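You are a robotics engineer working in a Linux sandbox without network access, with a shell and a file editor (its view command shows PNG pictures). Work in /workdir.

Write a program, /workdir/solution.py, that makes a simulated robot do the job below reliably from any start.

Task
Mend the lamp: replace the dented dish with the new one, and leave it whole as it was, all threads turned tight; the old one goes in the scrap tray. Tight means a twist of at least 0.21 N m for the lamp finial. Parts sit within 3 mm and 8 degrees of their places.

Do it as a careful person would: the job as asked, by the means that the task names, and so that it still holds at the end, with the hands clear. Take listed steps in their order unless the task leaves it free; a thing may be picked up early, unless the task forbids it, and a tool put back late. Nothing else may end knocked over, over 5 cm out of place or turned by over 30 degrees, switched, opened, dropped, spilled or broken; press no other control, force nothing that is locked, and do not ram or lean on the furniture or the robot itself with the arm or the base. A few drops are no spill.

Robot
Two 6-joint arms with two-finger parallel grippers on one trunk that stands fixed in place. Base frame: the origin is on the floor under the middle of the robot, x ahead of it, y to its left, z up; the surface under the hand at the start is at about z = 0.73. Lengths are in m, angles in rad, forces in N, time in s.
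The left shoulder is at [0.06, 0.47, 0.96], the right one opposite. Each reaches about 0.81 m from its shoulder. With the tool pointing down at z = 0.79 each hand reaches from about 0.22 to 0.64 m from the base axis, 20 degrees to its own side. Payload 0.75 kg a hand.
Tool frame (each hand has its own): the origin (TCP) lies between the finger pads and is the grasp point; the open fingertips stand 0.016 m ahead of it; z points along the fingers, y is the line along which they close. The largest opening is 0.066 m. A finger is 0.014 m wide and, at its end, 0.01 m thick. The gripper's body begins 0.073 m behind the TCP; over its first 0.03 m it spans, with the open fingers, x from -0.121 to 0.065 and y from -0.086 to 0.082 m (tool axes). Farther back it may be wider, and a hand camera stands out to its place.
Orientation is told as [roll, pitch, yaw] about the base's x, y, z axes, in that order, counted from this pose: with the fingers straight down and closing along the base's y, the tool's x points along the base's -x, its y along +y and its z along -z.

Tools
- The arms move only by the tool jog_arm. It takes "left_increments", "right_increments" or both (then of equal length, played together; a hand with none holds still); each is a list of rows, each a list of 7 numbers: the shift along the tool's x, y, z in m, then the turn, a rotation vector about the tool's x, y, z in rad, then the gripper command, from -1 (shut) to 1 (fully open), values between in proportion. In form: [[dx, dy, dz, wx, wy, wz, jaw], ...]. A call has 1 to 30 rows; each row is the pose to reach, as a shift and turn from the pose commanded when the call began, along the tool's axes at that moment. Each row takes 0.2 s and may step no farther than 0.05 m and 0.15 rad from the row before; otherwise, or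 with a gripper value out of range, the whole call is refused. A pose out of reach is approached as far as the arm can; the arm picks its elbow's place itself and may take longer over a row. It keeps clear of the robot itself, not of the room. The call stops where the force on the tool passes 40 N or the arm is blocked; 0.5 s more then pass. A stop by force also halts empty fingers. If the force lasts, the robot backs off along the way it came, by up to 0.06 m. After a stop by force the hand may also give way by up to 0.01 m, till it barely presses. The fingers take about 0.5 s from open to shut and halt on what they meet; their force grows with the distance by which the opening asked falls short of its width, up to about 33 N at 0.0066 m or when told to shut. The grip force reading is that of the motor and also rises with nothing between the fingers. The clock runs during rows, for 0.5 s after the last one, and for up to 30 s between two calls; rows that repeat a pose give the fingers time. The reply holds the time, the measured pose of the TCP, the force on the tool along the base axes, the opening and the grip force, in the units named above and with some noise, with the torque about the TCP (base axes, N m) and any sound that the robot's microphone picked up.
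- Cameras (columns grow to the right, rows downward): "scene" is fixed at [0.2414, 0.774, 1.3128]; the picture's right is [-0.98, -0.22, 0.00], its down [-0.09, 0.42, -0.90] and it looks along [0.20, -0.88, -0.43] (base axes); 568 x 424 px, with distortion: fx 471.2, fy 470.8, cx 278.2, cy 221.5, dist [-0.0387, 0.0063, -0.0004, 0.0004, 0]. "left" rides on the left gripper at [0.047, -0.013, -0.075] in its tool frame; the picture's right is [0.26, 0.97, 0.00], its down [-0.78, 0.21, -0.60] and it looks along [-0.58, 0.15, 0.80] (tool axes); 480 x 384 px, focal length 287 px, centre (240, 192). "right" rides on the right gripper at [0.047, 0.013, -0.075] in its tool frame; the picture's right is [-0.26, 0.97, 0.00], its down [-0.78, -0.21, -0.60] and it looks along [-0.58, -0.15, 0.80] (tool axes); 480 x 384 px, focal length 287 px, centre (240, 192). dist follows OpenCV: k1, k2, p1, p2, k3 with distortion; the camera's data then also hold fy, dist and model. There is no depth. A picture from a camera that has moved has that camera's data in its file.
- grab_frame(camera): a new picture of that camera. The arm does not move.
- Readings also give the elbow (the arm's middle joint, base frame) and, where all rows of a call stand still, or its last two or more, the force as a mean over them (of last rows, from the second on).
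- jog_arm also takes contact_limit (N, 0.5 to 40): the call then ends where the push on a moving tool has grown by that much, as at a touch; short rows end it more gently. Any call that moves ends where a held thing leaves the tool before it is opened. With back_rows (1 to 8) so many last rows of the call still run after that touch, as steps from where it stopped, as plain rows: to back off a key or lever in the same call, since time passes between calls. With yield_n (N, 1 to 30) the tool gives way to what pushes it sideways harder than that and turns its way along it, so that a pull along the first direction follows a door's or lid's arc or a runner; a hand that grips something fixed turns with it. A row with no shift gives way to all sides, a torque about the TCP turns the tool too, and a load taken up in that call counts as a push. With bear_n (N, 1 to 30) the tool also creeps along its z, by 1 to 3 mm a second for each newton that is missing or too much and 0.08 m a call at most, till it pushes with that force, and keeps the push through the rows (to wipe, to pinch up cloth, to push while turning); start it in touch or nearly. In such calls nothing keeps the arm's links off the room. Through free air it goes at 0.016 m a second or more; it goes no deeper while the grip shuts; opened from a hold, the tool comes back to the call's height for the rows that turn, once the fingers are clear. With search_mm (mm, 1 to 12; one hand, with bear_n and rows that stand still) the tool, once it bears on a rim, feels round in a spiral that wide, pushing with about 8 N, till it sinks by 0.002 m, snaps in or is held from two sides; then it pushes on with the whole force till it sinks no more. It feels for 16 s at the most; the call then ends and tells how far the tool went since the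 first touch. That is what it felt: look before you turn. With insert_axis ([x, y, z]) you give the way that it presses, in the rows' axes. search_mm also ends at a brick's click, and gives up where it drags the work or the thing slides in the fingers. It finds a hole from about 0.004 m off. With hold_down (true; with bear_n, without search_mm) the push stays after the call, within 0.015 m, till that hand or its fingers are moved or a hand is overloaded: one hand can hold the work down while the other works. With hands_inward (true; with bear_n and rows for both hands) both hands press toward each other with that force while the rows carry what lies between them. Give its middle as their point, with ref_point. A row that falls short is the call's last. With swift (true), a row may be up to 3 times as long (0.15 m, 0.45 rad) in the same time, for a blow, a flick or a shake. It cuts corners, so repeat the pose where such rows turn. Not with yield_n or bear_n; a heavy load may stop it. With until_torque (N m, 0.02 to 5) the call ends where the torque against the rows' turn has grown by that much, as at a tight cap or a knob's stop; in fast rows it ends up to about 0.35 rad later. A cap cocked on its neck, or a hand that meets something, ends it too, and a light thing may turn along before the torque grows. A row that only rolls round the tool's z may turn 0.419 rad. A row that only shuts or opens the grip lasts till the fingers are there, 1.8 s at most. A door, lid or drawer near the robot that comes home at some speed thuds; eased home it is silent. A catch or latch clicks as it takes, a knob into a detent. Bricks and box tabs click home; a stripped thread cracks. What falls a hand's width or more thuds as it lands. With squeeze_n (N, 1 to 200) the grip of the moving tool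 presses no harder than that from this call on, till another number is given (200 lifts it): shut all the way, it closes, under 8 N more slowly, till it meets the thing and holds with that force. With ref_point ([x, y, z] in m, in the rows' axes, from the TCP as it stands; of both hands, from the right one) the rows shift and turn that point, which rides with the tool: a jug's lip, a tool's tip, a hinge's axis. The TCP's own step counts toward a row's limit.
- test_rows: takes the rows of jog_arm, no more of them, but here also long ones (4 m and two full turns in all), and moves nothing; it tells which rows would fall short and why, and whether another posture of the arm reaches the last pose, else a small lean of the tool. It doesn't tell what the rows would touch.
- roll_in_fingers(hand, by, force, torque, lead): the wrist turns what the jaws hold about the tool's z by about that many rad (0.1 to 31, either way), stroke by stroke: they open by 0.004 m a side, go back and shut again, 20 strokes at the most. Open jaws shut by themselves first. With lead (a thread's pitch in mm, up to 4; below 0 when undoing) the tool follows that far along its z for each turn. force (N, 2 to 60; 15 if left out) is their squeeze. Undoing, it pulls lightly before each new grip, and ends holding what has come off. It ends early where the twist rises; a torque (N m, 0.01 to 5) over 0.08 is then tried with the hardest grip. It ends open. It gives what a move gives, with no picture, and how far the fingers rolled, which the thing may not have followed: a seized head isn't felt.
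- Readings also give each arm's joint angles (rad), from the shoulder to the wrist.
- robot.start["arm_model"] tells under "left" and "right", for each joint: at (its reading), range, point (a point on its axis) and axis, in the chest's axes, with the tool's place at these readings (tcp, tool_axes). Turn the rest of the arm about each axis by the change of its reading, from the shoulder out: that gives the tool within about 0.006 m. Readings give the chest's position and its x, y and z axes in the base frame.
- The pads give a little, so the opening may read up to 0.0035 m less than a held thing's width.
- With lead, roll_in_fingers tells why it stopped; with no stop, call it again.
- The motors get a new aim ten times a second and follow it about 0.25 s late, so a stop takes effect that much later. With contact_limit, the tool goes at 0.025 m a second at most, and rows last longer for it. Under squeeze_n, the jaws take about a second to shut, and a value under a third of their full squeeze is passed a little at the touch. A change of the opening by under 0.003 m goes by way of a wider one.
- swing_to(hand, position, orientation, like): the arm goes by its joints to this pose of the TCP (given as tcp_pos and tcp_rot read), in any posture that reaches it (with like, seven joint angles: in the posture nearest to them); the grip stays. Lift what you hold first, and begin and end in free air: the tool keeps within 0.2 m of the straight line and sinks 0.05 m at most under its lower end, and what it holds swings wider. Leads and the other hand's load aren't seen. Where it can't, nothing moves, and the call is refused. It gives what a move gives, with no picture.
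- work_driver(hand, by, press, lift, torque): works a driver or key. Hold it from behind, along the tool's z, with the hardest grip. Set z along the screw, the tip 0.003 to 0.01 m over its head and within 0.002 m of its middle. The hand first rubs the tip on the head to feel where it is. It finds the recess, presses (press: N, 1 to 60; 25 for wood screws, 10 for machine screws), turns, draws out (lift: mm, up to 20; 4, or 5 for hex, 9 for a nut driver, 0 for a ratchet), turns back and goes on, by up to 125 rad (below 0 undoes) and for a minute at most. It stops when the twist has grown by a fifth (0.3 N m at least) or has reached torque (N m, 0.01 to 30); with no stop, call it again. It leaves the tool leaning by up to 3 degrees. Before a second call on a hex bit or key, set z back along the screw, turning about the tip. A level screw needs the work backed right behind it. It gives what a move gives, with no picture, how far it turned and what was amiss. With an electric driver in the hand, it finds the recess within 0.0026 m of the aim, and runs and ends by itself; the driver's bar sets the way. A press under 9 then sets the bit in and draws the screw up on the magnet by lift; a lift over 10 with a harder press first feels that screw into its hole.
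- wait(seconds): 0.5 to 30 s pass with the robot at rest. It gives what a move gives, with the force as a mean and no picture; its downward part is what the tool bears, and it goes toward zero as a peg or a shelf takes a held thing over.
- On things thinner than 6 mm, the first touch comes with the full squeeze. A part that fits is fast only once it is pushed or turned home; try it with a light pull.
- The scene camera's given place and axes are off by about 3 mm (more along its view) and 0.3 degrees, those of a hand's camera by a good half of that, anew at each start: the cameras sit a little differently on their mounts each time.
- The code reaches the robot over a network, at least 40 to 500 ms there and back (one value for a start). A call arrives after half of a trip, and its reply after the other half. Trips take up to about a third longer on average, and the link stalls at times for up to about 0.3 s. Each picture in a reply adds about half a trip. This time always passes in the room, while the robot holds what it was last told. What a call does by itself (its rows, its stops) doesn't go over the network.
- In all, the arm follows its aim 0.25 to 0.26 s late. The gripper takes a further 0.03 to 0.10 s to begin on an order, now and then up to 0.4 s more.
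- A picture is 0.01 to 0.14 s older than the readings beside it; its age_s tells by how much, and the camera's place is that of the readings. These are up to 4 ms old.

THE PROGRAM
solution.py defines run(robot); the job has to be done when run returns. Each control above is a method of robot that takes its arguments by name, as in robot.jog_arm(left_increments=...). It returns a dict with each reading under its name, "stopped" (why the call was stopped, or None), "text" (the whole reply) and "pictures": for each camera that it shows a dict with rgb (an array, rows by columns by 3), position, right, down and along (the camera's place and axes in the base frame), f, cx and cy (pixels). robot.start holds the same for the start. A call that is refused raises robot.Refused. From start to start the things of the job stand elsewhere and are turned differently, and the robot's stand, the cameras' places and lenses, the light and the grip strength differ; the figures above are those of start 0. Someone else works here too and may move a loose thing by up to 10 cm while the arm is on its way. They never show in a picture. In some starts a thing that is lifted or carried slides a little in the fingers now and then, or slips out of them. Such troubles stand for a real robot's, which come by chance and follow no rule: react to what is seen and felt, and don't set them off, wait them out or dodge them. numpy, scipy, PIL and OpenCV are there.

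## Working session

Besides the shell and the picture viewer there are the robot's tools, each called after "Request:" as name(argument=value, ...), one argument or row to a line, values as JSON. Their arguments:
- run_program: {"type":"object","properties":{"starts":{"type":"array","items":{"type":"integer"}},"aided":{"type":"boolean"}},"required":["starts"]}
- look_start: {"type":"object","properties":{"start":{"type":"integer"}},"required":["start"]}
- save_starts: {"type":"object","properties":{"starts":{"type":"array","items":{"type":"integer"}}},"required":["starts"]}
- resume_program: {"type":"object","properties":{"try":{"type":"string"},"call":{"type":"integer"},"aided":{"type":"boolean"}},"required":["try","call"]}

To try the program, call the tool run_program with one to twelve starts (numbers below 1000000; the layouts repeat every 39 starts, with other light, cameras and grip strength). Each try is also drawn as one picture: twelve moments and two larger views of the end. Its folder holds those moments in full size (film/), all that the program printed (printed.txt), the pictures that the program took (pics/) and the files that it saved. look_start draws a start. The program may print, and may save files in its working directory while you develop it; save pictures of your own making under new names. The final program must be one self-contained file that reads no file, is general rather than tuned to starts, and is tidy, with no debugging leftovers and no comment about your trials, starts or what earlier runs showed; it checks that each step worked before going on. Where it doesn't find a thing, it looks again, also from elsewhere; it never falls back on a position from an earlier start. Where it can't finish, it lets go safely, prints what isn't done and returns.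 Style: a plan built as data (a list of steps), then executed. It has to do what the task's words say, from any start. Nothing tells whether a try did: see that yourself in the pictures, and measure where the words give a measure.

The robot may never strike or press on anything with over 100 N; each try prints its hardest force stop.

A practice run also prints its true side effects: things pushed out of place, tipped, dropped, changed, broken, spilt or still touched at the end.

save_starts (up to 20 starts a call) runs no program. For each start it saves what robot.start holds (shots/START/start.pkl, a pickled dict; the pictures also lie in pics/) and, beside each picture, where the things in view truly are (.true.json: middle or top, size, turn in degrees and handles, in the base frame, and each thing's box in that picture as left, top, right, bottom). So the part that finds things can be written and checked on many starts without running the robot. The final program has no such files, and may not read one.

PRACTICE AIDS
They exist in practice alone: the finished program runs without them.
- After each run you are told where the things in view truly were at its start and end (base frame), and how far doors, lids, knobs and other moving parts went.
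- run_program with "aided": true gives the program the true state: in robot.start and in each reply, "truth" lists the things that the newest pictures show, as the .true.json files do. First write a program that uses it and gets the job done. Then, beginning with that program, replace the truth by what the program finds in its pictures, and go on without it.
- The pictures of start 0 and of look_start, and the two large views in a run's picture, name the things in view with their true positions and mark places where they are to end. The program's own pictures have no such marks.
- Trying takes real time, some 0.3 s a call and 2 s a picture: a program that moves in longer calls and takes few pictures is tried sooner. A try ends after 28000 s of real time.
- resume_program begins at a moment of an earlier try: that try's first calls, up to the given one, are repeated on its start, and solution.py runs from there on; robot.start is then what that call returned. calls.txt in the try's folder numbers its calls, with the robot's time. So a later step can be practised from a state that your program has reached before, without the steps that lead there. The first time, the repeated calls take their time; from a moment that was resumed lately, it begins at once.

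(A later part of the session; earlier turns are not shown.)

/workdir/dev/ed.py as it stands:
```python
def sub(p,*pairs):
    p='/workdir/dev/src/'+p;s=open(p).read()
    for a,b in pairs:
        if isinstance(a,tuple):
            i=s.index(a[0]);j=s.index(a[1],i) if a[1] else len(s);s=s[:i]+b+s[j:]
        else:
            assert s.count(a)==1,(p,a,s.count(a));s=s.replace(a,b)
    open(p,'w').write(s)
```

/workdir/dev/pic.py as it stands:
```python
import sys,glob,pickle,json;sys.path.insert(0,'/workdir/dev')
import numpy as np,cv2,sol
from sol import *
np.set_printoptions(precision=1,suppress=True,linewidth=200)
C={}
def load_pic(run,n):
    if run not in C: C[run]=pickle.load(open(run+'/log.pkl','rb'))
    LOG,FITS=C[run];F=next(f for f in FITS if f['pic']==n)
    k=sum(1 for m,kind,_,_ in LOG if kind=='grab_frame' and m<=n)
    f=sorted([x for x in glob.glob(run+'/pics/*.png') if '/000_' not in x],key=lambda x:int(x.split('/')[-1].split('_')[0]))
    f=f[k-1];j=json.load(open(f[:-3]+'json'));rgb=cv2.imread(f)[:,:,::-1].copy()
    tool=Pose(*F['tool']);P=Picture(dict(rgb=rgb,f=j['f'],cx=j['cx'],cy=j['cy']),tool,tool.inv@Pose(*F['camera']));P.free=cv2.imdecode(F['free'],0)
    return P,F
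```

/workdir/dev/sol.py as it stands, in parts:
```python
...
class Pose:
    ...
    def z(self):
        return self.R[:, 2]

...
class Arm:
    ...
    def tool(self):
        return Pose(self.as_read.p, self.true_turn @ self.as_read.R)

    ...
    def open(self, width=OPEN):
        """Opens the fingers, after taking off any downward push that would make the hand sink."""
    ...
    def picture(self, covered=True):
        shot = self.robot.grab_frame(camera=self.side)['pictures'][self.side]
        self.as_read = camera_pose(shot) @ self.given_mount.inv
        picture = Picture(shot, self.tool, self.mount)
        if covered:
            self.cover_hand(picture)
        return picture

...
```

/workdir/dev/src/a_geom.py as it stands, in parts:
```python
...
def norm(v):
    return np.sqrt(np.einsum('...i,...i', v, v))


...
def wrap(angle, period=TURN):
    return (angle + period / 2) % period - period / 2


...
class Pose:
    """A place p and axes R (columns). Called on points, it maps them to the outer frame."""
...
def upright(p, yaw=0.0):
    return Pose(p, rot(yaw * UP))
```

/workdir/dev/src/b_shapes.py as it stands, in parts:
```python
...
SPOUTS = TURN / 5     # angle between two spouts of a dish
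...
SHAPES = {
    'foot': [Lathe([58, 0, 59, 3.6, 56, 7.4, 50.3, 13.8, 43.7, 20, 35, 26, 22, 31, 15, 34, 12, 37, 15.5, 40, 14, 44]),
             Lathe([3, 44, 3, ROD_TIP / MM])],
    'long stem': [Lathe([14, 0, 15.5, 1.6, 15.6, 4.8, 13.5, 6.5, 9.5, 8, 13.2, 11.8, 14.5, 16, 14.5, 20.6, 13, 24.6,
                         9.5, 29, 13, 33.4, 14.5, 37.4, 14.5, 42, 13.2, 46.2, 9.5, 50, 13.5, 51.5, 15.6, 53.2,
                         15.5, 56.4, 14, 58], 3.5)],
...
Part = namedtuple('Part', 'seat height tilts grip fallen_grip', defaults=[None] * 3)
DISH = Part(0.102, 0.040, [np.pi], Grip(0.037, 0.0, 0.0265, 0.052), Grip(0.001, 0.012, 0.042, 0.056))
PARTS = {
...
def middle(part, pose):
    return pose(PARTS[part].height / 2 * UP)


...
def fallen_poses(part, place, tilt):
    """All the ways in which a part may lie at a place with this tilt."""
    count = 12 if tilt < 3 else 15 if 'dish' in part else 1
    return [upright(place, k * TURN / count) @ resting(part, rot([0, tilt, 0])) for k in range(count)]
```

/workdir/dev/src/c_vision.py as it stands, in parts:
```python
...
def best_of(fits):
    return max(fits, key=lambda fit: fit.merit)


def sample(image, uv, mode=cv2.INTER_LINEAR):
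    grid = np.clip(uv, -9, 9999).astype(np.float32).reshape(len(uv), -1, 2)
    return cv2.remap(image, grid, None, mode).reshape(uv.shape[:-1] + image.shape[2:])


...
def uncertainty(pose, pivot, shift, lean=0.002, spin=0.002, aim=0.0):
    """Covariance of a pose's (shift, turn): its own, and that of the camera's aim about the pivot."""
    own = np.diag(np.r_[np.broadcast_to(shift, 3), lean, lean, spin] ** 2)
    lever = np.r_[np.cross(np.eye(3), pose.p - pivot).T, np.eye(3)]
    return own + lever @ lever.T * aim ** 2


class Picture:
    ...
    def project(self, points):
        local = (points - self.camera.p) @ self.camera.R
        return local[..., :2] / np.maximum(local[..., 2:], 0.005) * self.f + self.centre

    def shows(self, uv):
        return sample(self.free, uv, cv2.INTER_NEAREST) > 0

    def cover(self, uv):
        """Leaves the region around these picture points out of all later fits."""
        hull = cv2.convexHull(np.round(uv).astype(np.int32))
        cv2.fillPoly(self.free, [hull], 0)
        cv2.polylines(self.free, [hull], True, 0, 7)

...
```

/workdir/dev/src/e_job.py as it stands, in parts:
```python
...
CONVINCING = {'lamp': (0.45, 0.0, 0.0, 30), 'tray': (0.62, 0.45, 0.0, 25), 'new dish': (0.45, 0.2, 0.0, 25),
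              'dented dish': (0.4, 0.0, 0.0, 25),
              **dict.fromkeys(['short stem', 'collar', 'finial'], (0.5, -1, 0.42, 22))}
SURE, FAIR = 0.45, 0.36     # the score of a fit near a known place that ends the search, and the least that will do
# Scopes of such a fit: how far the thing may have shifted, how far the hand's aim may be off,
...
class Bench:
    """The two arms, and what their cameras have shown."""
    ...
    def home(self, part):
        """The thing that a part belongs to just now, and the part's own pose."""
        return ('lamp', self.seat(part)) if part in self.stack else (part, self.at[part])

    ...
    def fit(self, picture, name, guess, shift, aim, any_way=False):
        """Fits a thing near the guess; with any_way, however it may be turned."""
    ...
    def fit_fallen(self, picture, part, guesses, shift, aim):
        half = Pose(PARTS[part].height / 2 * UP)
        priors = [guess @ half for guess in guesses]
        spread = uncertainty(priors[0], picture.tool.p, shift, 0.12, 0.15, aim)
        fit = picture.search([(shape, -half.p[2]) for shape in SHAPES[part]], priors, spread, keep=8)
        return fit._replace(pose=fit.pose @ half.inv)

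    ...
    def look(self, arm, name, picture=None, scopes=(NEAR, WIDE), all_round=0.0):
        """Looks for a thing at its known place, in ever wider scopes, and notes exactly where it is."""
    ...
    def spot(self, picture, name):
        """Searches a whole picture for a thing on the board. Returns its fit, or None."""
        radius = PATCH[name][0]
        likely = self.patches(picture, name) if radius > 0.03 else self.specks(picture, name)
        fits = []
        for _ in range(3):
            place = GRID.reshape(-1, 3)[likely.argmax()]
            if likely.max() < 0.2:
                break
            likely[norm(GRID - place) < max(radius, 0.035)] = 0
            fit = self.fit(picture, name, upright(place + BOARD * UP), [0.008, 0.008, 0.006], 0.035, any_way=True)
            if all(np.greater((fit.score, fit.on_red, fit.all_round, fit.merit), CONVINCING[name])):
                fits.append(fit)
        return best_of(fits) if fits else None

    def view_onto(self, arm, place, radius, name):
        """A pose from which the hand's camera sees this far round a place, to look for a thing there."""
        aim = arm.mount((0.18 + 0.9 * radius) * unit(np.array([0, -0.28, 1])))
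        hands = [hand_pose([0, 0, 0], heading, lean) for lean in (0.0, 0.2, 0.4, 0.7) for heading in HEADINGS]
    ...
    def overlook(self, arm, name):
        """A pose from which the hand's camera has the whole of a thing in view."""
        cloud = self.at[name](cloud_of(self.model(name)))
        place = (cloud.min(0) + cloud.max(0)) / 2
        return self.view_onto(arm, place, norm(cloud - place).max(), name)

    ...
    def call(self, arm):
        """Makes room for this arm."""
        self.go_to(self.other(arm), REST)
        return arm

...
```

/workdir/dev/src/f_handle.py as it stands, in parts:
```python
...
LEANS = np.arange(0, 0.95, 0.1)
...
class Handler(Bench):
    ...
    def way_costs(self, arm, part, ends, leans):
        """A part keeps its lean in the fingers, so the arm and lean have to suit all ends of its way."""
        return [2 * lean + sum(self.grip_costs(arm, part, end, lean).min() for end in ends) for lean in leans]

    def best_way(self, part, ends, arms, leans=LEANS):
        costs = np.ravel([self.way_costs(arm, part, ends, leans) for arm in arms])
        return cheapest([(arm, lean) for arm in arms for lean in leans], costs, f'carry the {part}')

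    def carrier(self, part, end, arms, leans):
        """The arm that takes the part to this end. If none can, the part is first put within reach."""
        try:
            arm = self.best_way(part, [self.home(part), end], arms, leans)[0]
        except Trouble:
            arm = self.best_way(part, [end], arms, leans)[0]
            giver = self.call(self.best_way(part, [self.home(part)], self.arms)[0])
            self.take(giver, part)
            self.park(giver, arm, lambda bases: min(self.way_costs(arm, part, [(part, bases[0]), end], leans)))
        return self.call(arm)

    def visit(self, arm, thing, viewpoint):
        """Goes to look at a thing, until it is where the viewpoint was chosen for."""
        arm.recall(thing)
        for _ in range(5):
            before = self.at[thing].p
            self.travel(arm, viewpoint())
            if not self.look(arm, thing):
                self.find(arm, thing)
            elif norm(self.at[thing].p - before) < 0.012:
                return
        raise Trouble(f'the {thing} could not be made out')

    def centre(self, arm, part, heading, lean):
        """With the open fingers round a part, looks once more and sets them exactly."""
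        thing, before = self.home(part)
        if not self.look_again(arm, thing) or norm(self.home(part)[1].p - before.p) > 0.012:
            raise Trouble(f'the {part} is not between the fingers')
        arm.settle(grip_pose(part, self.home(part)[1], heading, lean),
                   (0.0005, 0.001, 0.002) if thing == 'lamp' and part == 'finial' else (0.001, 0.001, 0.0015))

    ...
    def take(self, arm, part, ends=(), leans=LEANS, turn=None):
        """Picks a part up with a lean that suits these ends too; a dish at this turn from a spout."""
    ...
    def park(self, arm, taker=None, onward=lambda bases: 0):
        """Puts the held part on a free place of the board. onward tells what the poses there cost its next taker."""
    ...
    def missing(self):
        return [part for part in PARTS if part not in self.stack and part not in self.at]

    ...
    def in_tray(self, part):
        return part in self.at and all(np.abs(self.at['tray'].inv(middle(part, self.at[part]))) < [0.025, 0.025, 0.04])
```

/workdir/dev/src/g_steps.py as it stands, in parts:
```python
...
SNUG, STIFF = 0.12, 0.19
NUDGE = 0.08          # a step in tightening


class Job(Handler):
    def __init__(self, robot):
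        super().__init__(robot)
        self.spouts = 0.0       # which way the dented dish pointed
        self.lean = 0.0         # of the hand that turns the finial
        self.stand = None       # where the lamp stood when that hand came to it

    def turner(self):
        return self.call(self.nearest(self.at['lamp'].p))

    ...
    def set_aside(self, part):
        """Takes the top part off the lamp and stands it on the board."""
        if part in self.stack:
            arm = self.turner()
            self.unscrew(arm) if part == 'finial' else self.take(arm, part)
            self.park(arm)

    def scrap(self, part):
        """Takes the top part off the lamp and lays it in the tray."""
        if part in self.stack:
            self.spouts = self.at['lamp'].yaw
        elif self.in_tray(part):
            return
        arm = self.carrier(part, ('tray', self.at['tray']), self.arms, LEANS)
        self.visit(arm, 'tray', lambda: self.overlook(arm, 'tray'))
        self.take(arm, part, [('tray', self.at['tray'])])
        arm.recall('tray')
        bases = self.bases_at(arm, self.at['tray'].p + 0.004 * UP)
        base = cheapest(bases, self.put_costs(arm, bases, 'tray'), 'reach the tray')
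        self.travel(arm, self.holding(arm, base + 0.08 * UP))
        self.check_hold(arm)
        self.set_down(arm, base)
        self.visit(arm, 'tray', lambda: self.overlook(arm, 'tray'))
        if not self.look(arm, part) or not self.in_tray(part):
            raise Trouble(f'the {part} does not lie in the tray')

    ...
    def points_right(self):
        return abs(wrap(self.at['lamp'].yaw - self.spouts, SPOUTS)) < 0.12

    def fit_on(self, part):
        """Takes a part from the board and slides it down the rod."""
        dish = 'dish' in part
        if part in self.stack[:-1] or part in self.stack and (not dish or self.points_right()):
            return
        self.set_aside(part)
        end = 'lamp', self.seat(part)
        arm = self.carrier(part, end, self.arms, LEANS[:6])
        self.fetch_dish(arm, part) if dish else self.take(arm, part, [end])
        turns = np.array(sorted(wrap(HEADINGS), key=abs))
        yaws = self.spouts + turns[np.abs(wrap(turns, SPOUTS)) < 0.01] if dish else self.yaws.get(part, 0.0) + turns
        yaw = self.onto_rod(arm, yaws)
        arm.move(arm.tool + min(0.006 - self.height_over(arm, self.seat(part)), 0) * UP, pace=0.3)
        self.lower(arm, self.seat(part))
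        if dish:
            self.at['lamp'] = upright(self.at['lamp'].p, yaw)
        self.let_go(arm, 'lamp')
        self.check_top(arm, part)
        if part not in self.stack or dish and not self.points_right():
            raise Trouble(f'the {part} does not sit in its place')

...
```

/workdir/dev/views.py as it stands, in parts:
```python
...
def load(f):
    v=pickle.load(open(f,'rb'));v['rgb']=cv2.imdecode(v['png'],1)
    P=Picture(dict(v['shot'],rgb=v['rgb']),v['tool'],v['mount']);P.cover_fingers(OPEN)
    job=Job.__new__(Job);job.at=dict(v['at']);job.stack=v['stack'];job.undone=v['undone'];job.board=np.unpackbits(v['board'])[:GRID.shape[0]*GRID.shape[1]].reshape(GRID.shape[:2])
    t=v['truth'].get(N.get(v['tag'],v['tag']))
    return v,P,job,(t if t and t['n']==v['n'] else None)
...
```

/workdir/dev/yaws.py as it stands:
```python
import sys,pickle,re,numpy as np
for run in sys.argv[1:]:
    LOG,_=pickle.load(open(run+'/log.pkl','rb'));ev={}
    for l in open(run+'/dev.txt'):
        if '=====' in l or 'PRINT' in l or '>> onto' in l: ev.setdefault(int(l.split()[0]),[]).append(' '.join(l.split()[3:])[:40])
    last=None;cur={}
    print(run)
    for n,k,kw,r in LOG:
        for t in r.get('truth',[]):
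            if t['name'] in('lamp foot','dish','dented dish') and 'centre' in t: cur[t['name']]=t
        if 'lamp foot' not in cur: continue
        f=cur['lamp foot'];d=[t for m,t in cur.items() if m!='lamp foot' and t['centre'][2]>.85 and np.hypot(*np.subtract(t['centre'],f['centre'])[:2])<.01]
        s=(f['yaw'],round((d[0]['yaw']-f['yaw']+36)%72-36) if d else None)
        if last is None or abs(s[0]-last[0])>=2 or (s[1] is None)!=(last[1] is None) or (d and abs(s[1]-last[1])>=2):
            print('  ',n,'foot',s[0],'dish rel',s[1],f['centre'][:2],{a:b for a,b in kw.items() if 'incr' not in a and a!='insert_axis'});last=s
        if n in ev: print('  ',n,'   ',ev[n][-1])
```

View /workdir/dev/s.png

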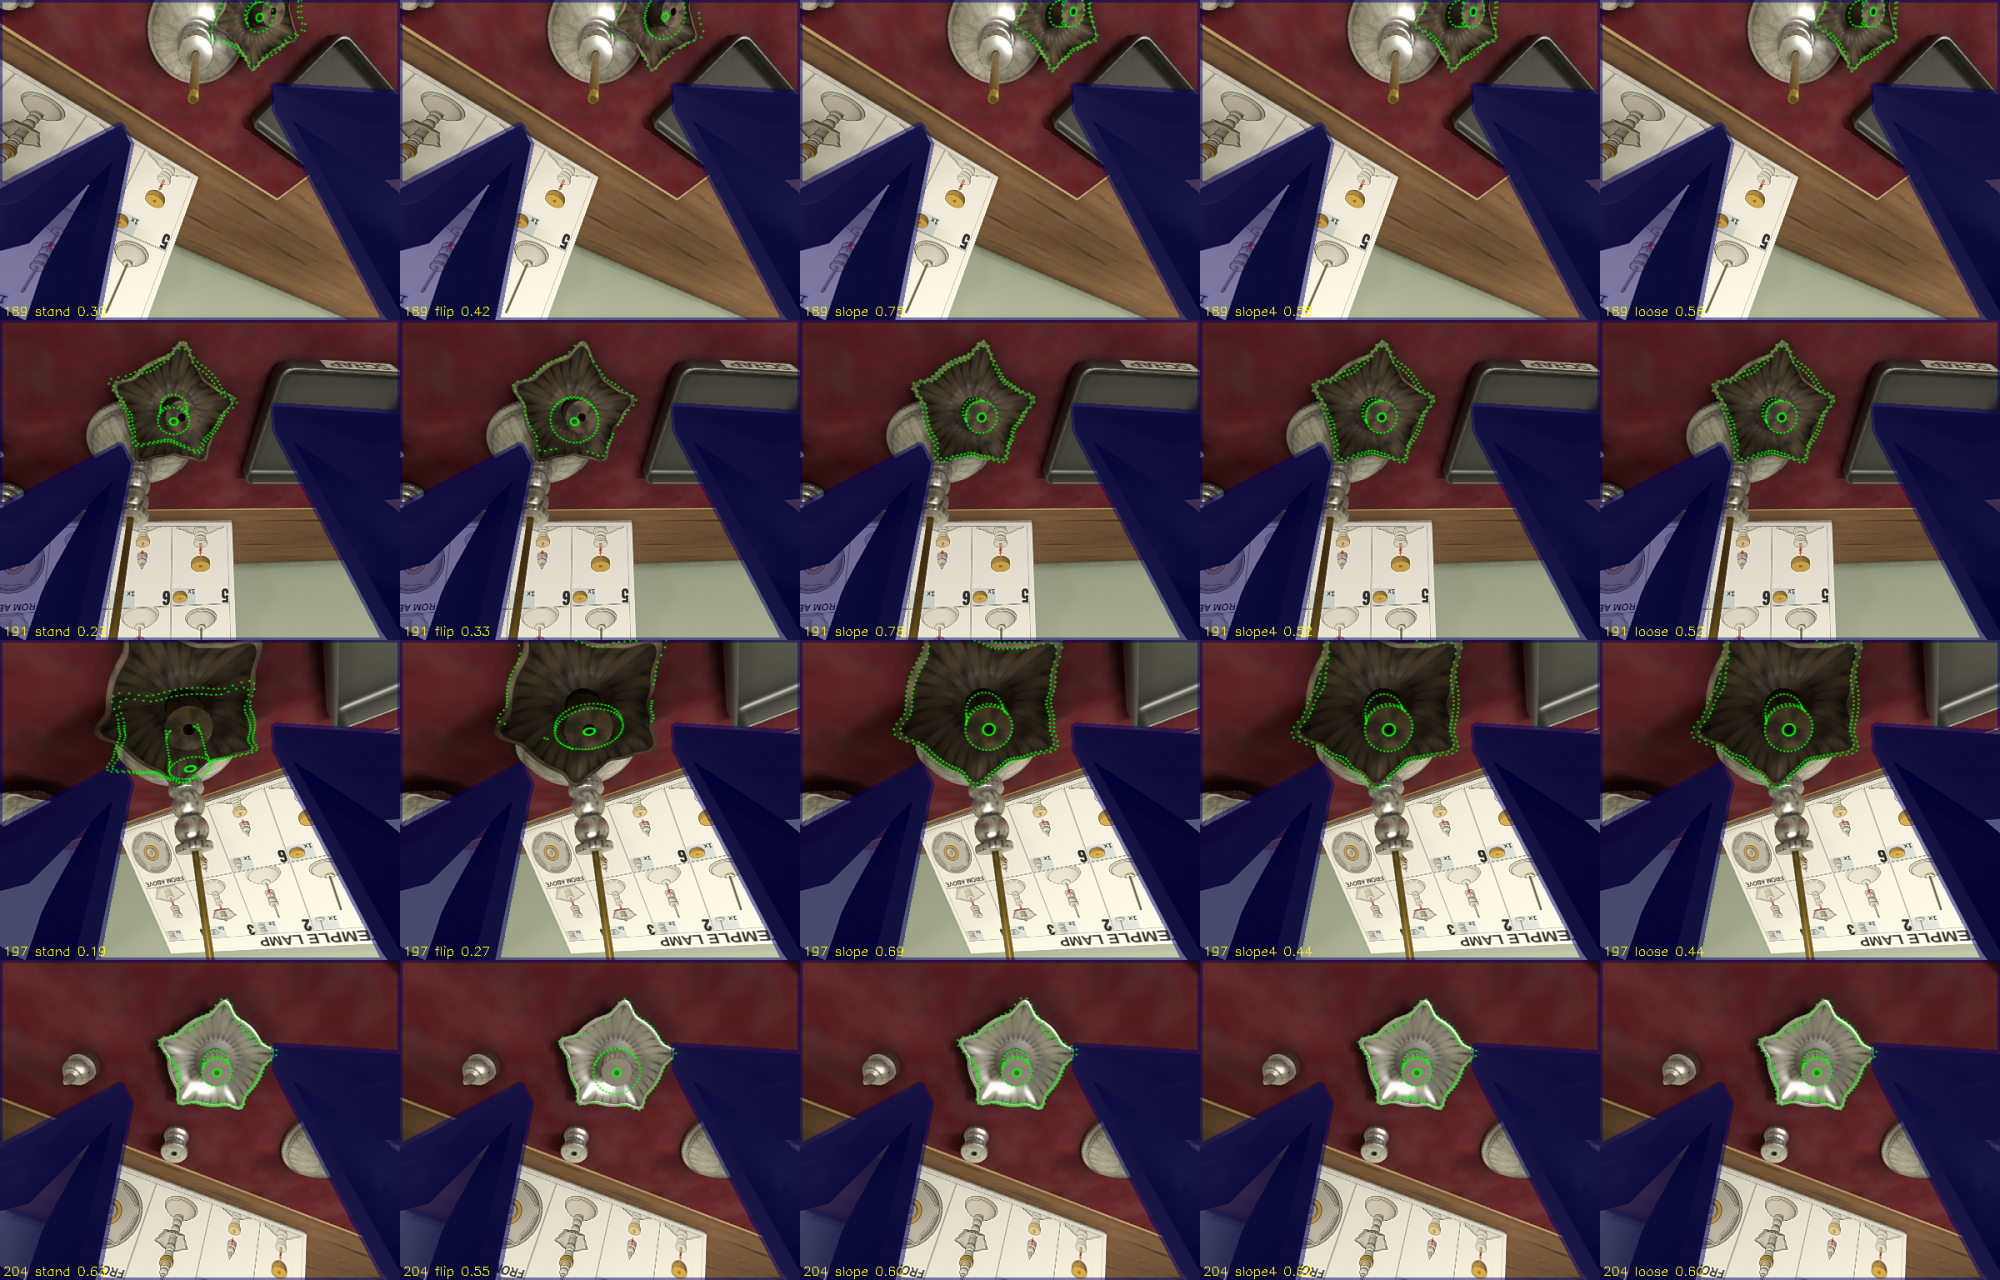

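```bash
cd /workdir/dev; PYTHONPATH=. python - <<'EOF'
from ed import sub
sub('b_shapes.py',
 ("DISH = Part(0.102, 0.040, [np.pi], Grip","DISH = Part(0.102, 0.040, [np.pi, 0.0], Grip"),
 ("    count = 12 if tilt < 3 else 15 if 'dish' in part else 1\n","    count = 15 if 'dish' in part else 12 if tilt < 3 else 1\n"))
sub('c_vision.py',
 ("    def cover(self, uv):",'''    def shade(self, points):
        """How light these points are, in units of the board's red."""
        uv = self.project(points)
        return np.median(sample(self.rgb, uv)[self.shows(uv), 1]) / np.median(self.rgb[self.red > 0.9, 0])

    def cover(self, uv):'''))
sub('e_job.py',
 ("SURE, FAIR =","SHADES = {'new dish': (0.85, np.inf), 'dented dish': (0.0, 1.1)}      # the one is bright, the other tarnished\nSURE, FAIR ="),
 ("""        spread = uncertainty(priors[0], picture.tool.p, shift, 0.12, 0.15, aim)
""","""        lean = 0.22 if 'dish' in part else 0.12      # a dish's wide rim may rest on something
        spread = uncertainty(priors[0], picture.tool.p, shift, lean, 0.15, aim)
"""),
 ("""            if all(np.greater((fit.score, fit.on_red, fit.all_round, fit.merit), CONVINCING[name])):
                fits.append(fit)
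        return best_of(fits) if fits else None
""","""            if all(np.greater((fit.score, fit.on_red, fit.all_round, fit.merit), CONVINCING[name])):
                fits.append(fit)
        if name in SHADES:
            (darkest, lightest), bowl = SHADES[name], SHAPES[name][1].cloud * [0.7, 0.7, 0.6]
            fits = [fit for fit in fits if darkest < picture.shade(fit.pose(bowl)) < lightest]
        return best_of(fits) if fits else None
"""))
sub('f_handle.py',
 ("    def centre(self, arm, part, heading, lean):",'''    def look_over(self, arm, thing):
        self.visit(self.call(arm), thing, lambda: self.overlook(arm, thing))

    def centre(self, arm, part, heading, lean):'''),
 (("    def carrier(self, part, end, arms, leans):","    def visit("),'''    def through_arm(self, part, end, arms, leans):
        """The arm that can take a part all the way from its place to this end, if there is one."""
        try:
            return None if part in self.missing() else self.best_way(part, [self.home(part), end], arms, leans)[0]
        except Trouble:
            return None

    def carrier(self, part, end, arms, leans):
        """The arm that takes the part to this end. If none can, the part is first put within reach."""
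        arm = self.through_arm(part, end, arms, leans)
        if not arm:
            arm = self.best_way(part, [end], arms, leans)[0]
            giver = self.call(self.best_way(part, [self.home(part)], self.arms)[0])
            self.take(giver, part)
            self.park(giver, arm, lambda bases: min(self.way_costs(arm, part, [(part, bases[0]), end], leans)))
        return self.call(arm)

'''))
sub('g_steps.py',
 ("NUDGE = 0.08          # a step in tightening\n","NUDGE = 0.08          # a step in tightening\nROD_LEANS = LEANS[:6]\n"),
 ("        self.spouts = 0.0       # which way the dented dish pointed\n","        self.fitter = None      # the arm that puts the new dish on\n        self.spouts = 0.0       # which way the dented dish pointed, as that arm saw it\n"),
 ('''    def scrap(self, part):
        """Takes the top part off the lamp and lays it in the tray."""
        if part in self.stack:
            self.spouts = self.at['lamp'].yaw
        elif self.in_tray(part):
            return
''','''    def note_spouts(self, part):
        """Notes which way the old dish points. The arms' headings differ by some degrees,
        so this is left to the one that will put the new dish on."""
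        way = 'new dish', self.home(part), self.arms, ROD_LEANS
        arm = self.through_arm(*way) or self.best_way(part, [self.home(part)], self.arms, ROD_LEANS)[0]
        self.look_over(arm, 'lamp')
        self.fitter, self.spouts = arm, self.at['lamp'].yaw

    def scrap(self, part):
        """Takes the top part off the lamp and lays it in the tray."""
        if self.in_tray(part):
            return
        if not self.fitter:
            self.note_spouts(part)
'''),
 ("""        self.visit(arm, 'tray', lambda: self.overlook(arm, 'tray'))
        self.take(""","""        self.look_over(arm, 'tray')
        self.take("""),
 ("""        self.visit(arm, 'tray', lambda: self.overlook(arm, 'tray'))
        if not self.look(""","""        self.look_over(arm, 'tray')
        if not self.look("""),
 ("""        return abs(wrap(self.at['lamp'].yaw - self.spouts, SPOUTS)) < 0.12
""","""        self.look_over(self.fitter, 'lamp')
        return abs(wrap(self.at['lamp'].yaw - self.spouts, SPOUTS)) < 0.11
"""),
 ("arm = self.carrier(part, end, self.arms, LEANS[:6])","arm = self.carrier(part, end, [self.fitter] if dish else self.arms, ROD_LEANS)"),
 ("""        arm = self.turner()
        self.visit(arm, 'lamp', lambda: self.overlook(arm, 'lamp'))
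""","""        self.look_over(self.turner(), 'lamp')
"""),
 ("""        way = 'new dish', self.home(part), self.arms, ROD_LEANS
        arm = self.through_arm(*way) or self.best_way(part, [self.home(part)], self.arms, ROD_LEANS)[0]
""","""        end = self.home(part)
        arm = (self.through_arm('new dish', end, self.arms, ROD_LEANS)
               or self.best_way('new dish', [end], self.arms, ROD_LEANS)[0])
"""))
EOF
cd ..; bash dev/build.sh; cat dev/build.sh; cat > dev/lean_eval2.py <<'EOF'
import sys,glob,pickle,json,time;sys.path.insert(0,'/workdir/dev')
from pic import *
import pic,harness as H
from sheet import sheet
B=Bench.__new__(Bench);B.astray={'dented dish','new dish'};B.stack=['foot','long stem'];B.undone=0
def tilt(p): return np.degrees(np.arccos(np.clip(p.z[2],-1,1)))
for run in sorted(glob.glob('runs/03[2-8]_*')):
    try: pic.C.clear();LOG,FITS=pickle.load(open(run+'/log.pkl','rb'))
    except Exception: continue
    pic.C[run]=(LOG,FITS);done=set()
    for F in FITS:
        names={d[0][0] for d in F['model'] if d[0]}
        if not names or not names<={'new dish','dented dish'} or len(F['priors'])!=15 or F['pic'] in done or F['fit'][2]<.3: continue
        name='new dish' if 'new dish' in names else 'dented dish'
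        t=F['truth'].get('dish' if name=='new dish' else name)
        if not t or t['n']!=F['pic'] or norm(F['fit'][0]-t['centre'])>.05 or len(done)>=4: continue
        done.add(F['pic']);P=load_pic(run,F['pic'])[0];P.free=cv2.imdecode(F['free'],0);P.camera=Pose(*F['camera']);P.tool=Pose(*F['tool'])
        g=upright(np.r_[F['priors'][0][0][:2],.745]);t0=time.time()
        f=B.fit(P,name,g,[.02,.02,.006],.035,True)
        print(run[5:],F['pic'],name,'%.2f'%f.score,f.count,'err',(middle(name,f.pose)-t['centre'])*1000,'tilt %.0f true %s'%(tilt(f.pose),t.get('tilt',0)),'shade %.2f'%P.shade(f.pose(SHAPES[name][1].cloud*[.7,.7,.6])),'%.0fs'%(time.time()-t0),flush=True)
EOF
OMP_NUM_THREADS=1 timeout 500 python dev/lean_eval2.py
```

```text
#!/bin/bash
cd /workdir/dev; cat src/*.py > sol.py
032_start12 169 dented dish 0.76 192 err [2.6 2.4 0.3] tilt 3 true 4 shade 0.60 6s
032_start12 171 dented dish 0.74 305 err [-3.8  3.8  1.2] tilt 1 true 4 shade 0.54 8s
032_start2 196 new dish 0.69 189 err [12.3  5.6  4.4] tilt 1 true 0 shade 1.53 5s
032_start2 199 new dish 0.82 305 err [ 5.  -6.3  3.5] tilt 1 true 0 shade 1.23 8s
032_start5 204 new dish 0.75 102 err [5.8 6.7 1.4] tilt 0 true 0 shade 1.36 4s
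032_start5 206 new dish 0.75 301 err [-2.2 -0.2  0. ] tilt 1 true 0 shade 1.38 8s
033_start13 215 dented dish 0.68 139 err [  3.9 -14.7   4.4] tilt 0 true 0 shade 0.59 4s
033_start13 217 dented dish 0.68 303 err [  4.3 -16.8   1.6] tilt 1 true 0 shade 0.73 8s
033_start15 317 dented dish 0.55 98 err [  1.4 -12.7   5.4] tilt 1 true 0 shade 0.61 4s
033_start27 390 dented dish 0.55 163 err [-10.3  10.6   4.1] tilt 0 true 0 shade 0.63 5s
033_start27 393 dented dish 0.59 290 err [4.6 3.5 6.8] tilt 2 true 0 shade 0.48 8s
033_start4 264 dented dish 0.71 198 err [-4.2  0.5 -0.3] tilt 0 true 0 shade 0.53 6s
033_start4 267 dented dish 0.72 309 err [ 1.7 -9.1  5.3] tilt 3 true 0 shade 0.57 8s
033_start9 305 dented dish 0.83 172 err [10.6 -3.7  1.7] tilt 0 true 0 shade 0.64 6s
033_start9 307 dented dish 0.77 308 err [  8.8 -11.7   3.2] tilt 1 true 0 shade 0.53 9s
034_start130 220 dented dish 0.83 297 err [ 0.2 -7.4  5. ] tilt 1 true 0 shade 0.57 8s
034_start130 273 dented dish 0.77 306 err [-2.1 -5.1  0.6] tilt 0 true 0 shade 0.62 8s
036_start161 204 new dish 0.62 122 err [ 3.2 10.8  8.8] tilt 1 true 0 shade 1.40 4s
036_start161 206 new dish 0.76 300 err [-3.1  1.8  0.4] tilt 1 true 0 shade 1.32 8s
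036_start164 378 new dish 0.70 135 err [ 3.3 -5.4  5.5] tilt 1 true 0 shade 1.45 4s
036_start164 380 new dish 0.77 303 err [-0.5 -0.7  1.2] tilt 1 true 0 shade 1.42 8s
038_start168 225 new dish 0.60 104 err [-6.  -3.6  7. ] tilt 1 true 0 shade 1.39 6s
038_start168 227 new dish 0.76 304 err [-1.1 -0.5  1.7] tilt 1 true 0 shade 1.39 11s
038_start169 189 dented dish 0.75 147 err [ 1.9 -1.8  2.6] tilt 25 true 25 shade 0.72 8s
038_start169 191 dented dish 0.78 304 err [ -2.4 -19.    0.3] tilt 25 true 25 shade 0.51 11s
038_start169 202 dented dish 0.73 97 err [  6.1 -15.6  -0.9] tilt 25 true 25 shade 0.68 5s
038_start188 190 new dish 0.66 112 err [1.  3.9 2.6] tilt 1 true 0 shade 1.34 7s
038_start188 192 new dish 0.71 306 err [-2.8 -0.9  0.5] tilt 1 true 0 shade 1.50 11s
038_start193 173 dented dish 0.78 299 err [ 6.1 -5.6  0.7] tilt 0 true 0 shade 0.56 9s
038_start193 197 dented dish 0.70 303 err [ 9.  -8.1 -2.2] tilt 1 true 0 shade 0.64 9s
```

```bash
cd /workdir/dev; PYTHONPATH=. python - <<'EOF'
from ed import sub
sub('g_steps.py',("""        if self.in_tray(part):
            return
        if not self.fitter:
            self.note_spouts(part)
""","""        if not self.fitter:
            self.note_spouts(part)
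        if self.in_tray(part):
            return
"""))
EOF
cd ..; bash dev/build.sh; python dev/yaws.py runs/038_start168 | cut -c1-150; cat > dev/yawsum.py <<'EOF'
import sys,pickle,glob,numpy as np
for run in sorted(sum([glob.glob(a) for a in sys.argv[1:]],[]),key=lambda r:int(r.split('start')[1])%39):
    try: LOG,_=pickle.load(open(run+'/log.pkl','rb'))
    except Exception: continue
    ev={}
    for l in open(run+'/dev.txt'):
        if '=====' in l: ev[' '.join(l.split()[3:5])]=int(l.split()[0])
    Y=[(n,t['yaw']) for n,k,kw,r in LOG for t in r.get('truth',[]) if t['name']=='lamp foot' and 'yaw' in t]
    if not Y or 'take the' not in ev: continue
    at=lambda m:([y for n,y in Y if n<=m][-1]-Y[0][1]+180)%360-180
    print(run[5:],'lay',int(run.split('start')[1])%39,'after unscrew',at(ev['put on']),'after screw',at(ev['tighten the']+6),'end',at(9999))
EOF
python dev/yawsum.py "runs/03[2-8]_*"
```

```text
runs/038_start168
   1 foot -138.0 dish rel 0 [0.452, -0.11] {}
   10     unscrew the finial
   27 foot -136.0 dish rel 0 [0.454, -0.11] {'bear_n': 8}
   64 foot -134.0 dish rel 0 [0.456, -0.111] {'bear_n': 3}
   122 foot -132.0 dish rel 0 [0.456, -0.111] {}
   133     take off the collar
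   149     take off the short stem
   168     lay the dented dish in the tray
   186 foot -132.0 dish rel None [0.456, -0.111] {}
   196     put on the new dish
   213     onto_rod right
   215     Could not put on the new dish: the new d
   227     put on the new dish
   240     onto_rod right
   242 foot -132.0 dish rel 0 [0.456, -0.111] {}
   254     put on the short stem
   262     onto_rod right
   278     put on the collar
   287     onto_rod right
   299     screw on the finial
   308     onto_thread right
   320 foot -138.0 dish rel 0 [0.458, -0.105] {'until_torque': 0.12, 'bear_n': 3}
   331 foot -140.0 dish rel 0 [0.459, -0.103] {'until_torque': 0.12, 'bear_n': 3}
   346 foot -146.0 dish rel 0 [0.46, -0.099] {'until_torque': 0.12, 'bear_n': 3}
   356 foot -148.0 dish rel 0 [0.461, -0.097] {'until_torque': 0.12, 'bear_n': 3}
   367 foot -150.0 dish rel 0 [0.461, -0.096] {'until_torque': 0.12, 'bear_n': 3}
   375 foot -152.0 dish rel 0 [0.463, -0.094] {'until_torque': 0.12, 'bear_n': 3}
   384 foot -161.0 dish rel 1 [0.462, -0.096] {'until_torque': 0.12, 'bear_n': 3}
   386     tighten the finial
   406 foot -164.0 dish rel 0 [0.461, -0.093] {'bear_n': 8}
   407 foot -166.0 dish rel 1 [0.461, -0.092] {'bear_n': 8}
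   441     take the hands away and look the lamp ov
   443     The lamp is mended.
038_start156 lay 0 after unscrew 5.0 after screw -9.0 end -11.0
037_start157 lay 1 after unscrew 8.0 after screw 7.0 end -3.0
038_start158 lay 2 after unscrew 2.0 after screw -1.0 end -4.0
032_start2 lay 2 after unscrew 1.0 after screw -1.0 end -6.0
037_start159 lay 3 after unscrew 13.0 after screw -4.0 end -9.0
038_start160 lay 4 after unscrew 6.0 after screw 4.0 end -1.0
036_start161 lay 5 after unscrew 9.0 after screw -6.0 end -11.0
032_start5 lay 5 after unscrew 2.0 after screw -10.0 end -13.0
037_start162 lay 6 after unscrew 3.0 after screw -6.0 end -10.0
036_start164 lay 8 after unscrew 2.0 after screw 0.0 end -6.0
037_start165 lay 9 after unscrew 6.0 after screw -3.0 end -6.0
036_start166 lay 10 after unscrew 8.0 after screw -5.0 end -10.0
032_start11 lay 11 after unscrew 3.0 after screw -7.0 end -19.0
032_start12 lay 12 after unscrew 1.0 after screw -2.0 end -4.0
038_start168 lay 12 after unscrew 6.0 after screw -23.0 end -29.0
034_start130 lay 13 after unscrew 52.0 after screw 17.0 end 9.0
036_start130 lay 13 after unscrew 8.0 after screw -2.0 end -10.0
037_start170 lay 14 after unscrew 11.0 after screw 0.0 end -10.0
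034_start131 lay 14 after unscrew 2.0 after screw -7.0 end -12.0
038_start171 lay 15 after unscrew 10.0 after screw -8.0 end -16.0
034_start132 lay 15 after unscrew 60.0 after screw 59.0 end 55.0
032_start16 lay 16 after unscrew 9.0 after screw 7.0 end -2.0
037_start172 lay 16 after unscrew 4.0 after screw 2.0 end -15.0
034_start134 lay 17 after unscrew 13.0 after screw 10.0 end 4.0
036_start134 lay 17 after unscrew 6.0 after screw 5.0 end -7.0
034_start136 lay 19 after unscrew 5.0 after screw 4.0 end 1.0
037_start175 lay 19 after unscrew 3.0 after screw 1.0 end -7.0
034_start137 lay 20 after unscrew 6.0 after screw -9.0 end -14.0
037_start176 lay 20 after unscrew 8.0 after screw -6.0 end -9.0
038_start177 lay 21 after unscrew 4.0 after screw 0.0 end -4.0
034_start138 lay 21 after unscrew 19.0 after screw -27.0 end -31.0
036_start138 lay 21 after unscrew 8.0 after screw -7.0 end -11.0
032_start22 lay 22 after unscrew 8.0 after screw 8.0 end 2.0
038_start179 lay 23 after unscrew 1.0 after screw -4.0 end -9.0
037_start140 lay 23 after unscrew 3.0 after screw 1.0 end -2.0
034_start141 lay 24 after unscrew 5.0 after screw 2.0 end -3.0
037_start180 lay 24 after unscrew 5.0 after screw 0.0 end -5.0
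032_start25 lay 25 after unscrew 7.0 after screw 7.0 end -2.0
037_start182 lay 26 after unscrew 12.0 after screw -8.0 end -9.0
036_start143 lay 26 after unscrew 5.0 after screw -21.0 end -26.0
032_start28 lay 28 after unscrew 13.0 after screw -39.0 end -44.0
038_start185 lay 29 after unscrew 5.0 after screw 4.0 end -3.0
036_start146 lay 29 after unscrew 5.0 after screw 1.0 end -11.0
038_start186 lay 30 after unscrew 5.0 after screw -5.0 end -8.0
032_start31 lay 31 after unscrew 39.0 after screw 8.0 end 0.0
038_start188 lay 32 after unscrew 5.0 after screw -5.0 end -12.0
036_start153 lay 36 after unscrew 2.0 after screw -5.0 end -14.0
034_start153 lay 36 after unscrew 3.0 after screw -27.0 end -32.0
038_start193 lay 37 after unscrew 1.0 after screw -7.0 end -9.0
```

```bash
cd /workdir; ls runs/034_start132 runs/; grep -ril "side effect" runs/034_start132 runs/032_start28 2>/dev/null | head; tail -5 runs/034_start132/printed.txt; tail -5 runs/034_start132/calls.txt | cut -c1-200; python dev/yaws.py runs/036_start143 | cut -c1-150 | tail -22
```

```text
runs/:
002_start1
004_start0
005_start0
006_start0
007_start0
008_start0
009_start0
010_start0
011_start0
012_start0
013_start0
013_start39
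014_start0
014_start39
015_start0
015_start4
015_start5
016_start4
016_start7
017_start0
018_start0
018_start1
018_start2
018_start8
019_start0
019_start4
020_start0
020_start4
021_start0
021_start3
022_start12
022_start2
022_start22
022_start3
022_start35
022_start5
022_start8
022_start9
023_start0
023_start1
023_start12
023_start16
023_start19
023_start22
023_start25
023_start26
023_start35
023_start5
023_start7
023_start8
024_start0
025_start41
025_start42
025_start43
025_start45
025_start48
025_start49
025_start52
025_start53
025_start54
025_start59
025_start62
025_start74
026_start48
027_start41
027_start48
027_start49
027_start53
027_start59
027_start62
028_start16
028_start41
028_start48
028_start49
028_start59
028_start62
029_start1
029_start16
029_start22
029_start25
029_start48
029_start7
030_start0
030_start10
030_start12
030_start13
030_start14
030_start15
030_start2
030_start3
030_start4
030_start5
030_start6
030_start9
031_start120
031_start121
032_start0
032_start10
032_start11
032_start12
032_start16
032_start2
032_start22
032_start25
032_start28
032_start3
032_start31
032_start5
033_start11
033_start13
033_start14
033_start15
033_start16
033_start22
033_start27
033_start28
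033_start31
033_start4
033_start6
033_start9
034_start130
034_start131
034_start132
034_start134
034_start136
034_start137
034_start138
034_start140
034_start141
034_start143
034_start146
034_start153
035_start130
035_start131
035_start132
035_start137
036_start130
036_start134
036_start138
036_start140
036_start143
036_start146
036_start153
036_start157
036_start161
036_start164
036_start166
036_start175
037_start140
037_start157
037_start159
037_start160
037_start162
037_start165
037_start170
037_start172
037_start175
037_start176
037_start180
037_start182
038_start156
038_start158
038_start160
038_start168
038_start169
038_start171
038_start177
038_start179
038_start185
038_start186
038_start188
038_start193

runs/034_start132:
bare.png
calls.txt
dev.txt
film
film.png
fits
log.pkl
pics
printed.txt
solution.py
state
109 Could not unscrew the finial: the finial is still on its thread
110 Could not unscrew the finial: the None slipped out of the fingers
133 Could not unscrew the finial: the None slipped out of the fingers
292 Could not put on the collar: the collar slipped out of the fingers
469 The lamp is mended.
465 1046.1 s jog_arm
466 1048.0 s jog_arm
467 1050.6 s jog_arm
468 1054.2 s jog_arm
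469 1054.3 s grab_frame
   187     take off the short stem
   205     lay the dented dish in the tray
   225 foot -116.0 dish rel None [0.35, -0.012] {}
   237     put on the new dish
   255     onto_rod right
   257 foot -116.0 dish rel -1 [0.35, -0.012] {}
   270 foot -116.0 dish rel 1 [0.351, -0.011] {}
   275     put on the short stem
   289     onto_rod right
   302     put on the collar
   314     onto_rod right
   327     screw on the finial
   336     onto_thread right
   360 foot -124.0 dish rel 1 [0.349, -0.006] {'until_torque': 0.12, 'bear_n': 3}
   368 foot -126.0 dish rel 1 [0.349, -0.004] {'until_torque': 0.12, 'bear_n': 3}
   404 foot -129.0 dish rel 1 [0.349, -0.001] {'until_torque': 0.12, 'bear_n': 3}
   413 foot -142.0 dish rel 1 [0.349, -0.004] {'until_torque': 0.12, 'bear_n': 3}
   415     tighten the finial
   433 foot -144.0 dish rel 1 [0.348, -0.002] {'bear_n': 8}
   451 foot -146.0 dish rel 1 [0.348, -0.001] {'bear_n': np.int64(8)}
   463     take the hands away and look the lamp ov
   465     The lamp is mended.
```

```bash
cd /workdir; cat dev/log.py; python dev/log.py runs/038_start168 316 350 | cut -c1-230
```

```text
import sys,pickle; sys.path.insert(0,'/workdir/dev')
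import numpy as np
np.set_printoptions(precision=1,suppress=True,linewidth=220)
LOG,FITS=pickle.load(open(sys.argv[1]+'/log.pkl','rb'))
a,b=int(sys.argv[2]),int(sys.argv[3])
for n,k,kw,r in LOG:
    if not a<=n<=b: continue
    if k=='grab_frame': print(n,'pic');continue
    side='left' if 'left_increments' in kw else 'right' if 'right_increments' in kw else side
    rows=kw.get(side+'_increments')
    o={x:(np.round(y,2).tolist() if x=='insert_axis' else y) for x,y in kw.items() if 'incr' not in x and x!='insert_axis'}
    last=np.array(rows[-1]) if rows else np.zeros(7)
    print(n,'%.0f'%r['time_s'],side[0],len(rows or []),'d',last[:3]*1000,'w%.2f,%.2f,%.2f'%tuple(last[3:6]),'| p',np.array(r[side+'_tcp_pos'])*1000,'rot',np.degrees(r[side+'_tcp_rot']),'F',np.array(r[side+'_wrist_force']),'Tz %.2f'%r[side+'_wrist_torque'][2],'w %.1f'%(1000*r[side+'_width']),o or '',(r['stopped'] or '')[:50])
316 800 r 5 d [ 0.5 -0.8 -1.5] w0.00,0.00,-0.00 | p [ 460.5 -111.1  974.9] rot [  -0.4    0.8 -160.3] F [-1.3 -1.1 -0.5] Tz 0.04 w 28.4  
317 802 r 5 d [-0.5  0.1  3.1] w0.00,-0.00,-0.00 | p [ 460. -111.  970.] rot [  -0.5    0.5 -160.3] F [6.6 5.9 3.5] Tz -0.02 w 28.4  
318 804 r 6 d [0. 0. 0.] w0.00,0.00,0.00 | p [ 459.4 -110.3  967.1] rot [  -0.6    0.8 -160.2] F [-1.5 -0.5  1.1] Tz -0.02 w 28.4 {'bear_n': 3} 
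319 pic
320 811 r 15 d [0. 0. 0.] w0.00,0.00,5.51 | p [ 458.1 -104.9  965.3] rot [   0.5    2.2 -114.9] F [3.  4.3 6.1] Tz 0.03 w 28.0 {'until_torque': 0.12, 'bear_n': 3} 
321 pic
322 814 r 1 d [ 0.1  0.  -2.1] w0.00,0.00,0.00 | p [ 458.1 -105.   965.3] rot [   0.5    2.2 -115.2] F [1.3 1.8 3.2] Tz 0.06 w 28.0  
323 815 r 1 d [0. 0. 0.] w0.00,0.00,0.00 | p [ 460.3 -110.2  964. ] rot [   0.3    1.7 -115.8] F [2.1 2.  1.9] Tz -0.02 w 65.8  
324 818 r 15 d [0. 0. 0.] w0.00,0.00,-5.51 | p [ 460.2 -111.4  961.2] rot [  -0.5    1.  -160.8] F [-4.2 -3.8 -0.4] Tz 0.01 w 65.8  
325 pic
326 821 r 5 d [ 0.8 -6.3 -6.3] w-0.01,-0.02,-0.01 | p [ 458.4 -106.3  964.1] rot [   0.1   -0.7 -160. ] F [ 0.   0.1 -1.5] Tz 0.04 w 65.8  
327 823 r 5 d [ 2.4  0.1 -3.1] w-0.00,0.01,0.00 | p [ 461.2 -104.9  963.6] rot [   0.1    0.  -160. ] F [8.7 8.4 3. ] Tz 0.01 w 65.8  
328 825 r 5 d [-0.7  0.5 -3.6] w0.00,-0.00,0.00 | p [ 461.  -105.3  966.8] rot [  -0.1   -0.2 -160. ] F [ 0.4  0.3 -2.1] Tz -0.01 w 65.8  
329 827 r 1 d [0. 0. 0.] w0.00,0.00,0.00 | p [ 460.  -105.1  969.3] rot [   0.    -0.2 -159.9] F [ 2.8  4.  -0.2] Tz -0.04 w 28.0 {'squeeze_n': 20} 
330 828 r 1 d [-1.3  2.6  0. ] w0.00,0.00,0.00 | p [ 460.1 -105.1  969.3] rot [   0.    -0.1 -159.8] F [10.3 10.7  6. ] Tz -0.05 w 28.0  
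331 833 r 15 d [0. 0. 0.] w0.00,0.00,5.50 | p [ 459.5 -101.9  967.8] rot [   0.2    1.2 -114.6] F [ 8.3 11.1  9.4] Tz 0.05 w 28.0 {'until_torque': 0.12, 'bear_n': 3} 
332 834 r 1 d [ 0.1  0.  -5.4] w0.00,0.00,0.00 | p [ 459.  -102.4  968. ] rot [   0.1    1.2 -114.7] F [0.7 3.1 0.6] Tz 0.01 w 28.0  
333 835 r 1 d [0. 0. 0.] w0.00,0.00,0.00 | p [ 460.4 -107.8  970.4] rot [   0.1    0.3 -115.1] F [-10.4  -7.9  -3.7] Tz -0.02 w 66.0  
334 838 r 15 d [0. 0. 0.] w0.00,0.00,-5.50 | p [ 460.6 -107.6  969.5] rot [  -0.1    0.1 -160.8] F [5.9 5.5 1.9] Tz 0.00 w 66.0  
335 pic
336 841 r 5 d [ 0.6 -4.6  1.2] w0.00,-0.00,-0.00 | p [ 461.  -104.3  967.3] rot [   0.    -0.2 -160.3] F [-2.2 -1.9 -0.6] Tz 0.06 w 66.0  
337 843 r 5 d [ 1.  -0.6  1.2] w-0.00,0.00,-0.00 | p [ 462.9 -102.4  963.3] rot [  -0.1   -0.1 -160.1] F [8.5 7.6 3.1] Tz -0.02 w 66.0  
338 845 r 5 d [-1.5  0.5 -2.7] w-0.00,0.00,0.00 | p [ 461.3 -104.4  961. ] rot [   0.4   -0.5 -160.1] F [12.4 11.5  2.5] Tz -0.01 w 66.0  
339 846 r 5 d [ 0.7 -0.8 -5. ] w0.01,0.01,0.00 | p [ 460.6 -103.4  968. ] rot [  -0.4    0.4 -160.1] F [10.4  9.7  2.2] Tz -0.02 w 66.0  
340 848 r 5 d [1.  0.4 1.9] w-0.01,-0.01,0.00 | p [ 461.8 -103.5  970.1] rot [   0.1   -0.1 -160.4] F [-6.7 -6.5 -2.8] Tz 0.05 w 66.0  
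341 850 r 5 d [-0.  -0.2  4.1] w0.00,0.00,-0.00 | p [ 462.7 -101.9  962.4] rot [  -0.1    0.2 -160.1] F [9.1 8.5 3.2] Tz 0.02 w 66.0  
342 851 r 5 d [-1.4  1.  -3.6] w-0.00,-0.00,0.00 | p [ 459.9 -104.7  967.3] rot [   0.1   -0.3 -160.1] F [-0.7 -1.4 -1.8] Tz -0.02 w 66.0  
343 853 r 5 d [ 2.1 -0.6  1.2] w0.00,0.01,0.00 | p [ 463.2 -101.6  966.8] rot [  -0.1    0.2 -160.1] F [ 0.8  0.7 -0.7] Tz 0.01 w 66.0  
344 855 r 1 d [0. 0. 0.] w0.00,0.00,0.00 | p [ 462.9 -102.   961.8] rot [   0.     0.  -160.1] F [3.  3.9 0.5] Tz 0.01 w 27.9 {'squeeze_n': 20} 
345 856 r 1 d [-2.1  3.4  0. ] w0.00,0.00,0.00 | p [ 462.5 -102.4  961.9] rot [  -0.1    0.2 -160.1] F [15.6 14.4  3.1] Tz 0.00 w 27.9  
346 862 r 15 d [0. 0. 0.] w0.00,0.00,5.50 | p [460.3 -97.7 961.1] rot [   0.7    1.9 -114.2] F [3.  5.8 6.3] Tz 0.02 w 27.9 {'until_torque': 0.12, 'bear_n': 3} 
347 863 r 1 d [ 0.1  0.  -2.3] w0.00,0.00,0.00 | p [459.7 -98.3 961.7] rot [   0.6    1.7 -114.4] F [-5.1 -3.  -0.2] Tz 0.00 w 27.9  
348 864 r 1 d [0. 0. 0.] w0.00,0.00,0.00 | p [ 462.6 -105.2  960. ] rot [   0.3    0.9 -115.2] F [-9.  -7.4 -1.6] Tz 0.00 w 65.8  
349 868 r 15 d [0. 0. 0.] w0.00,0.00,-5.50 | p [ 462.6 -106.4  954.3] rot [  -0.1    0.3 -160.5] F [-4.8 -4.3 -2.5] Tz -0.02 w 65.8  
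350 pic
```

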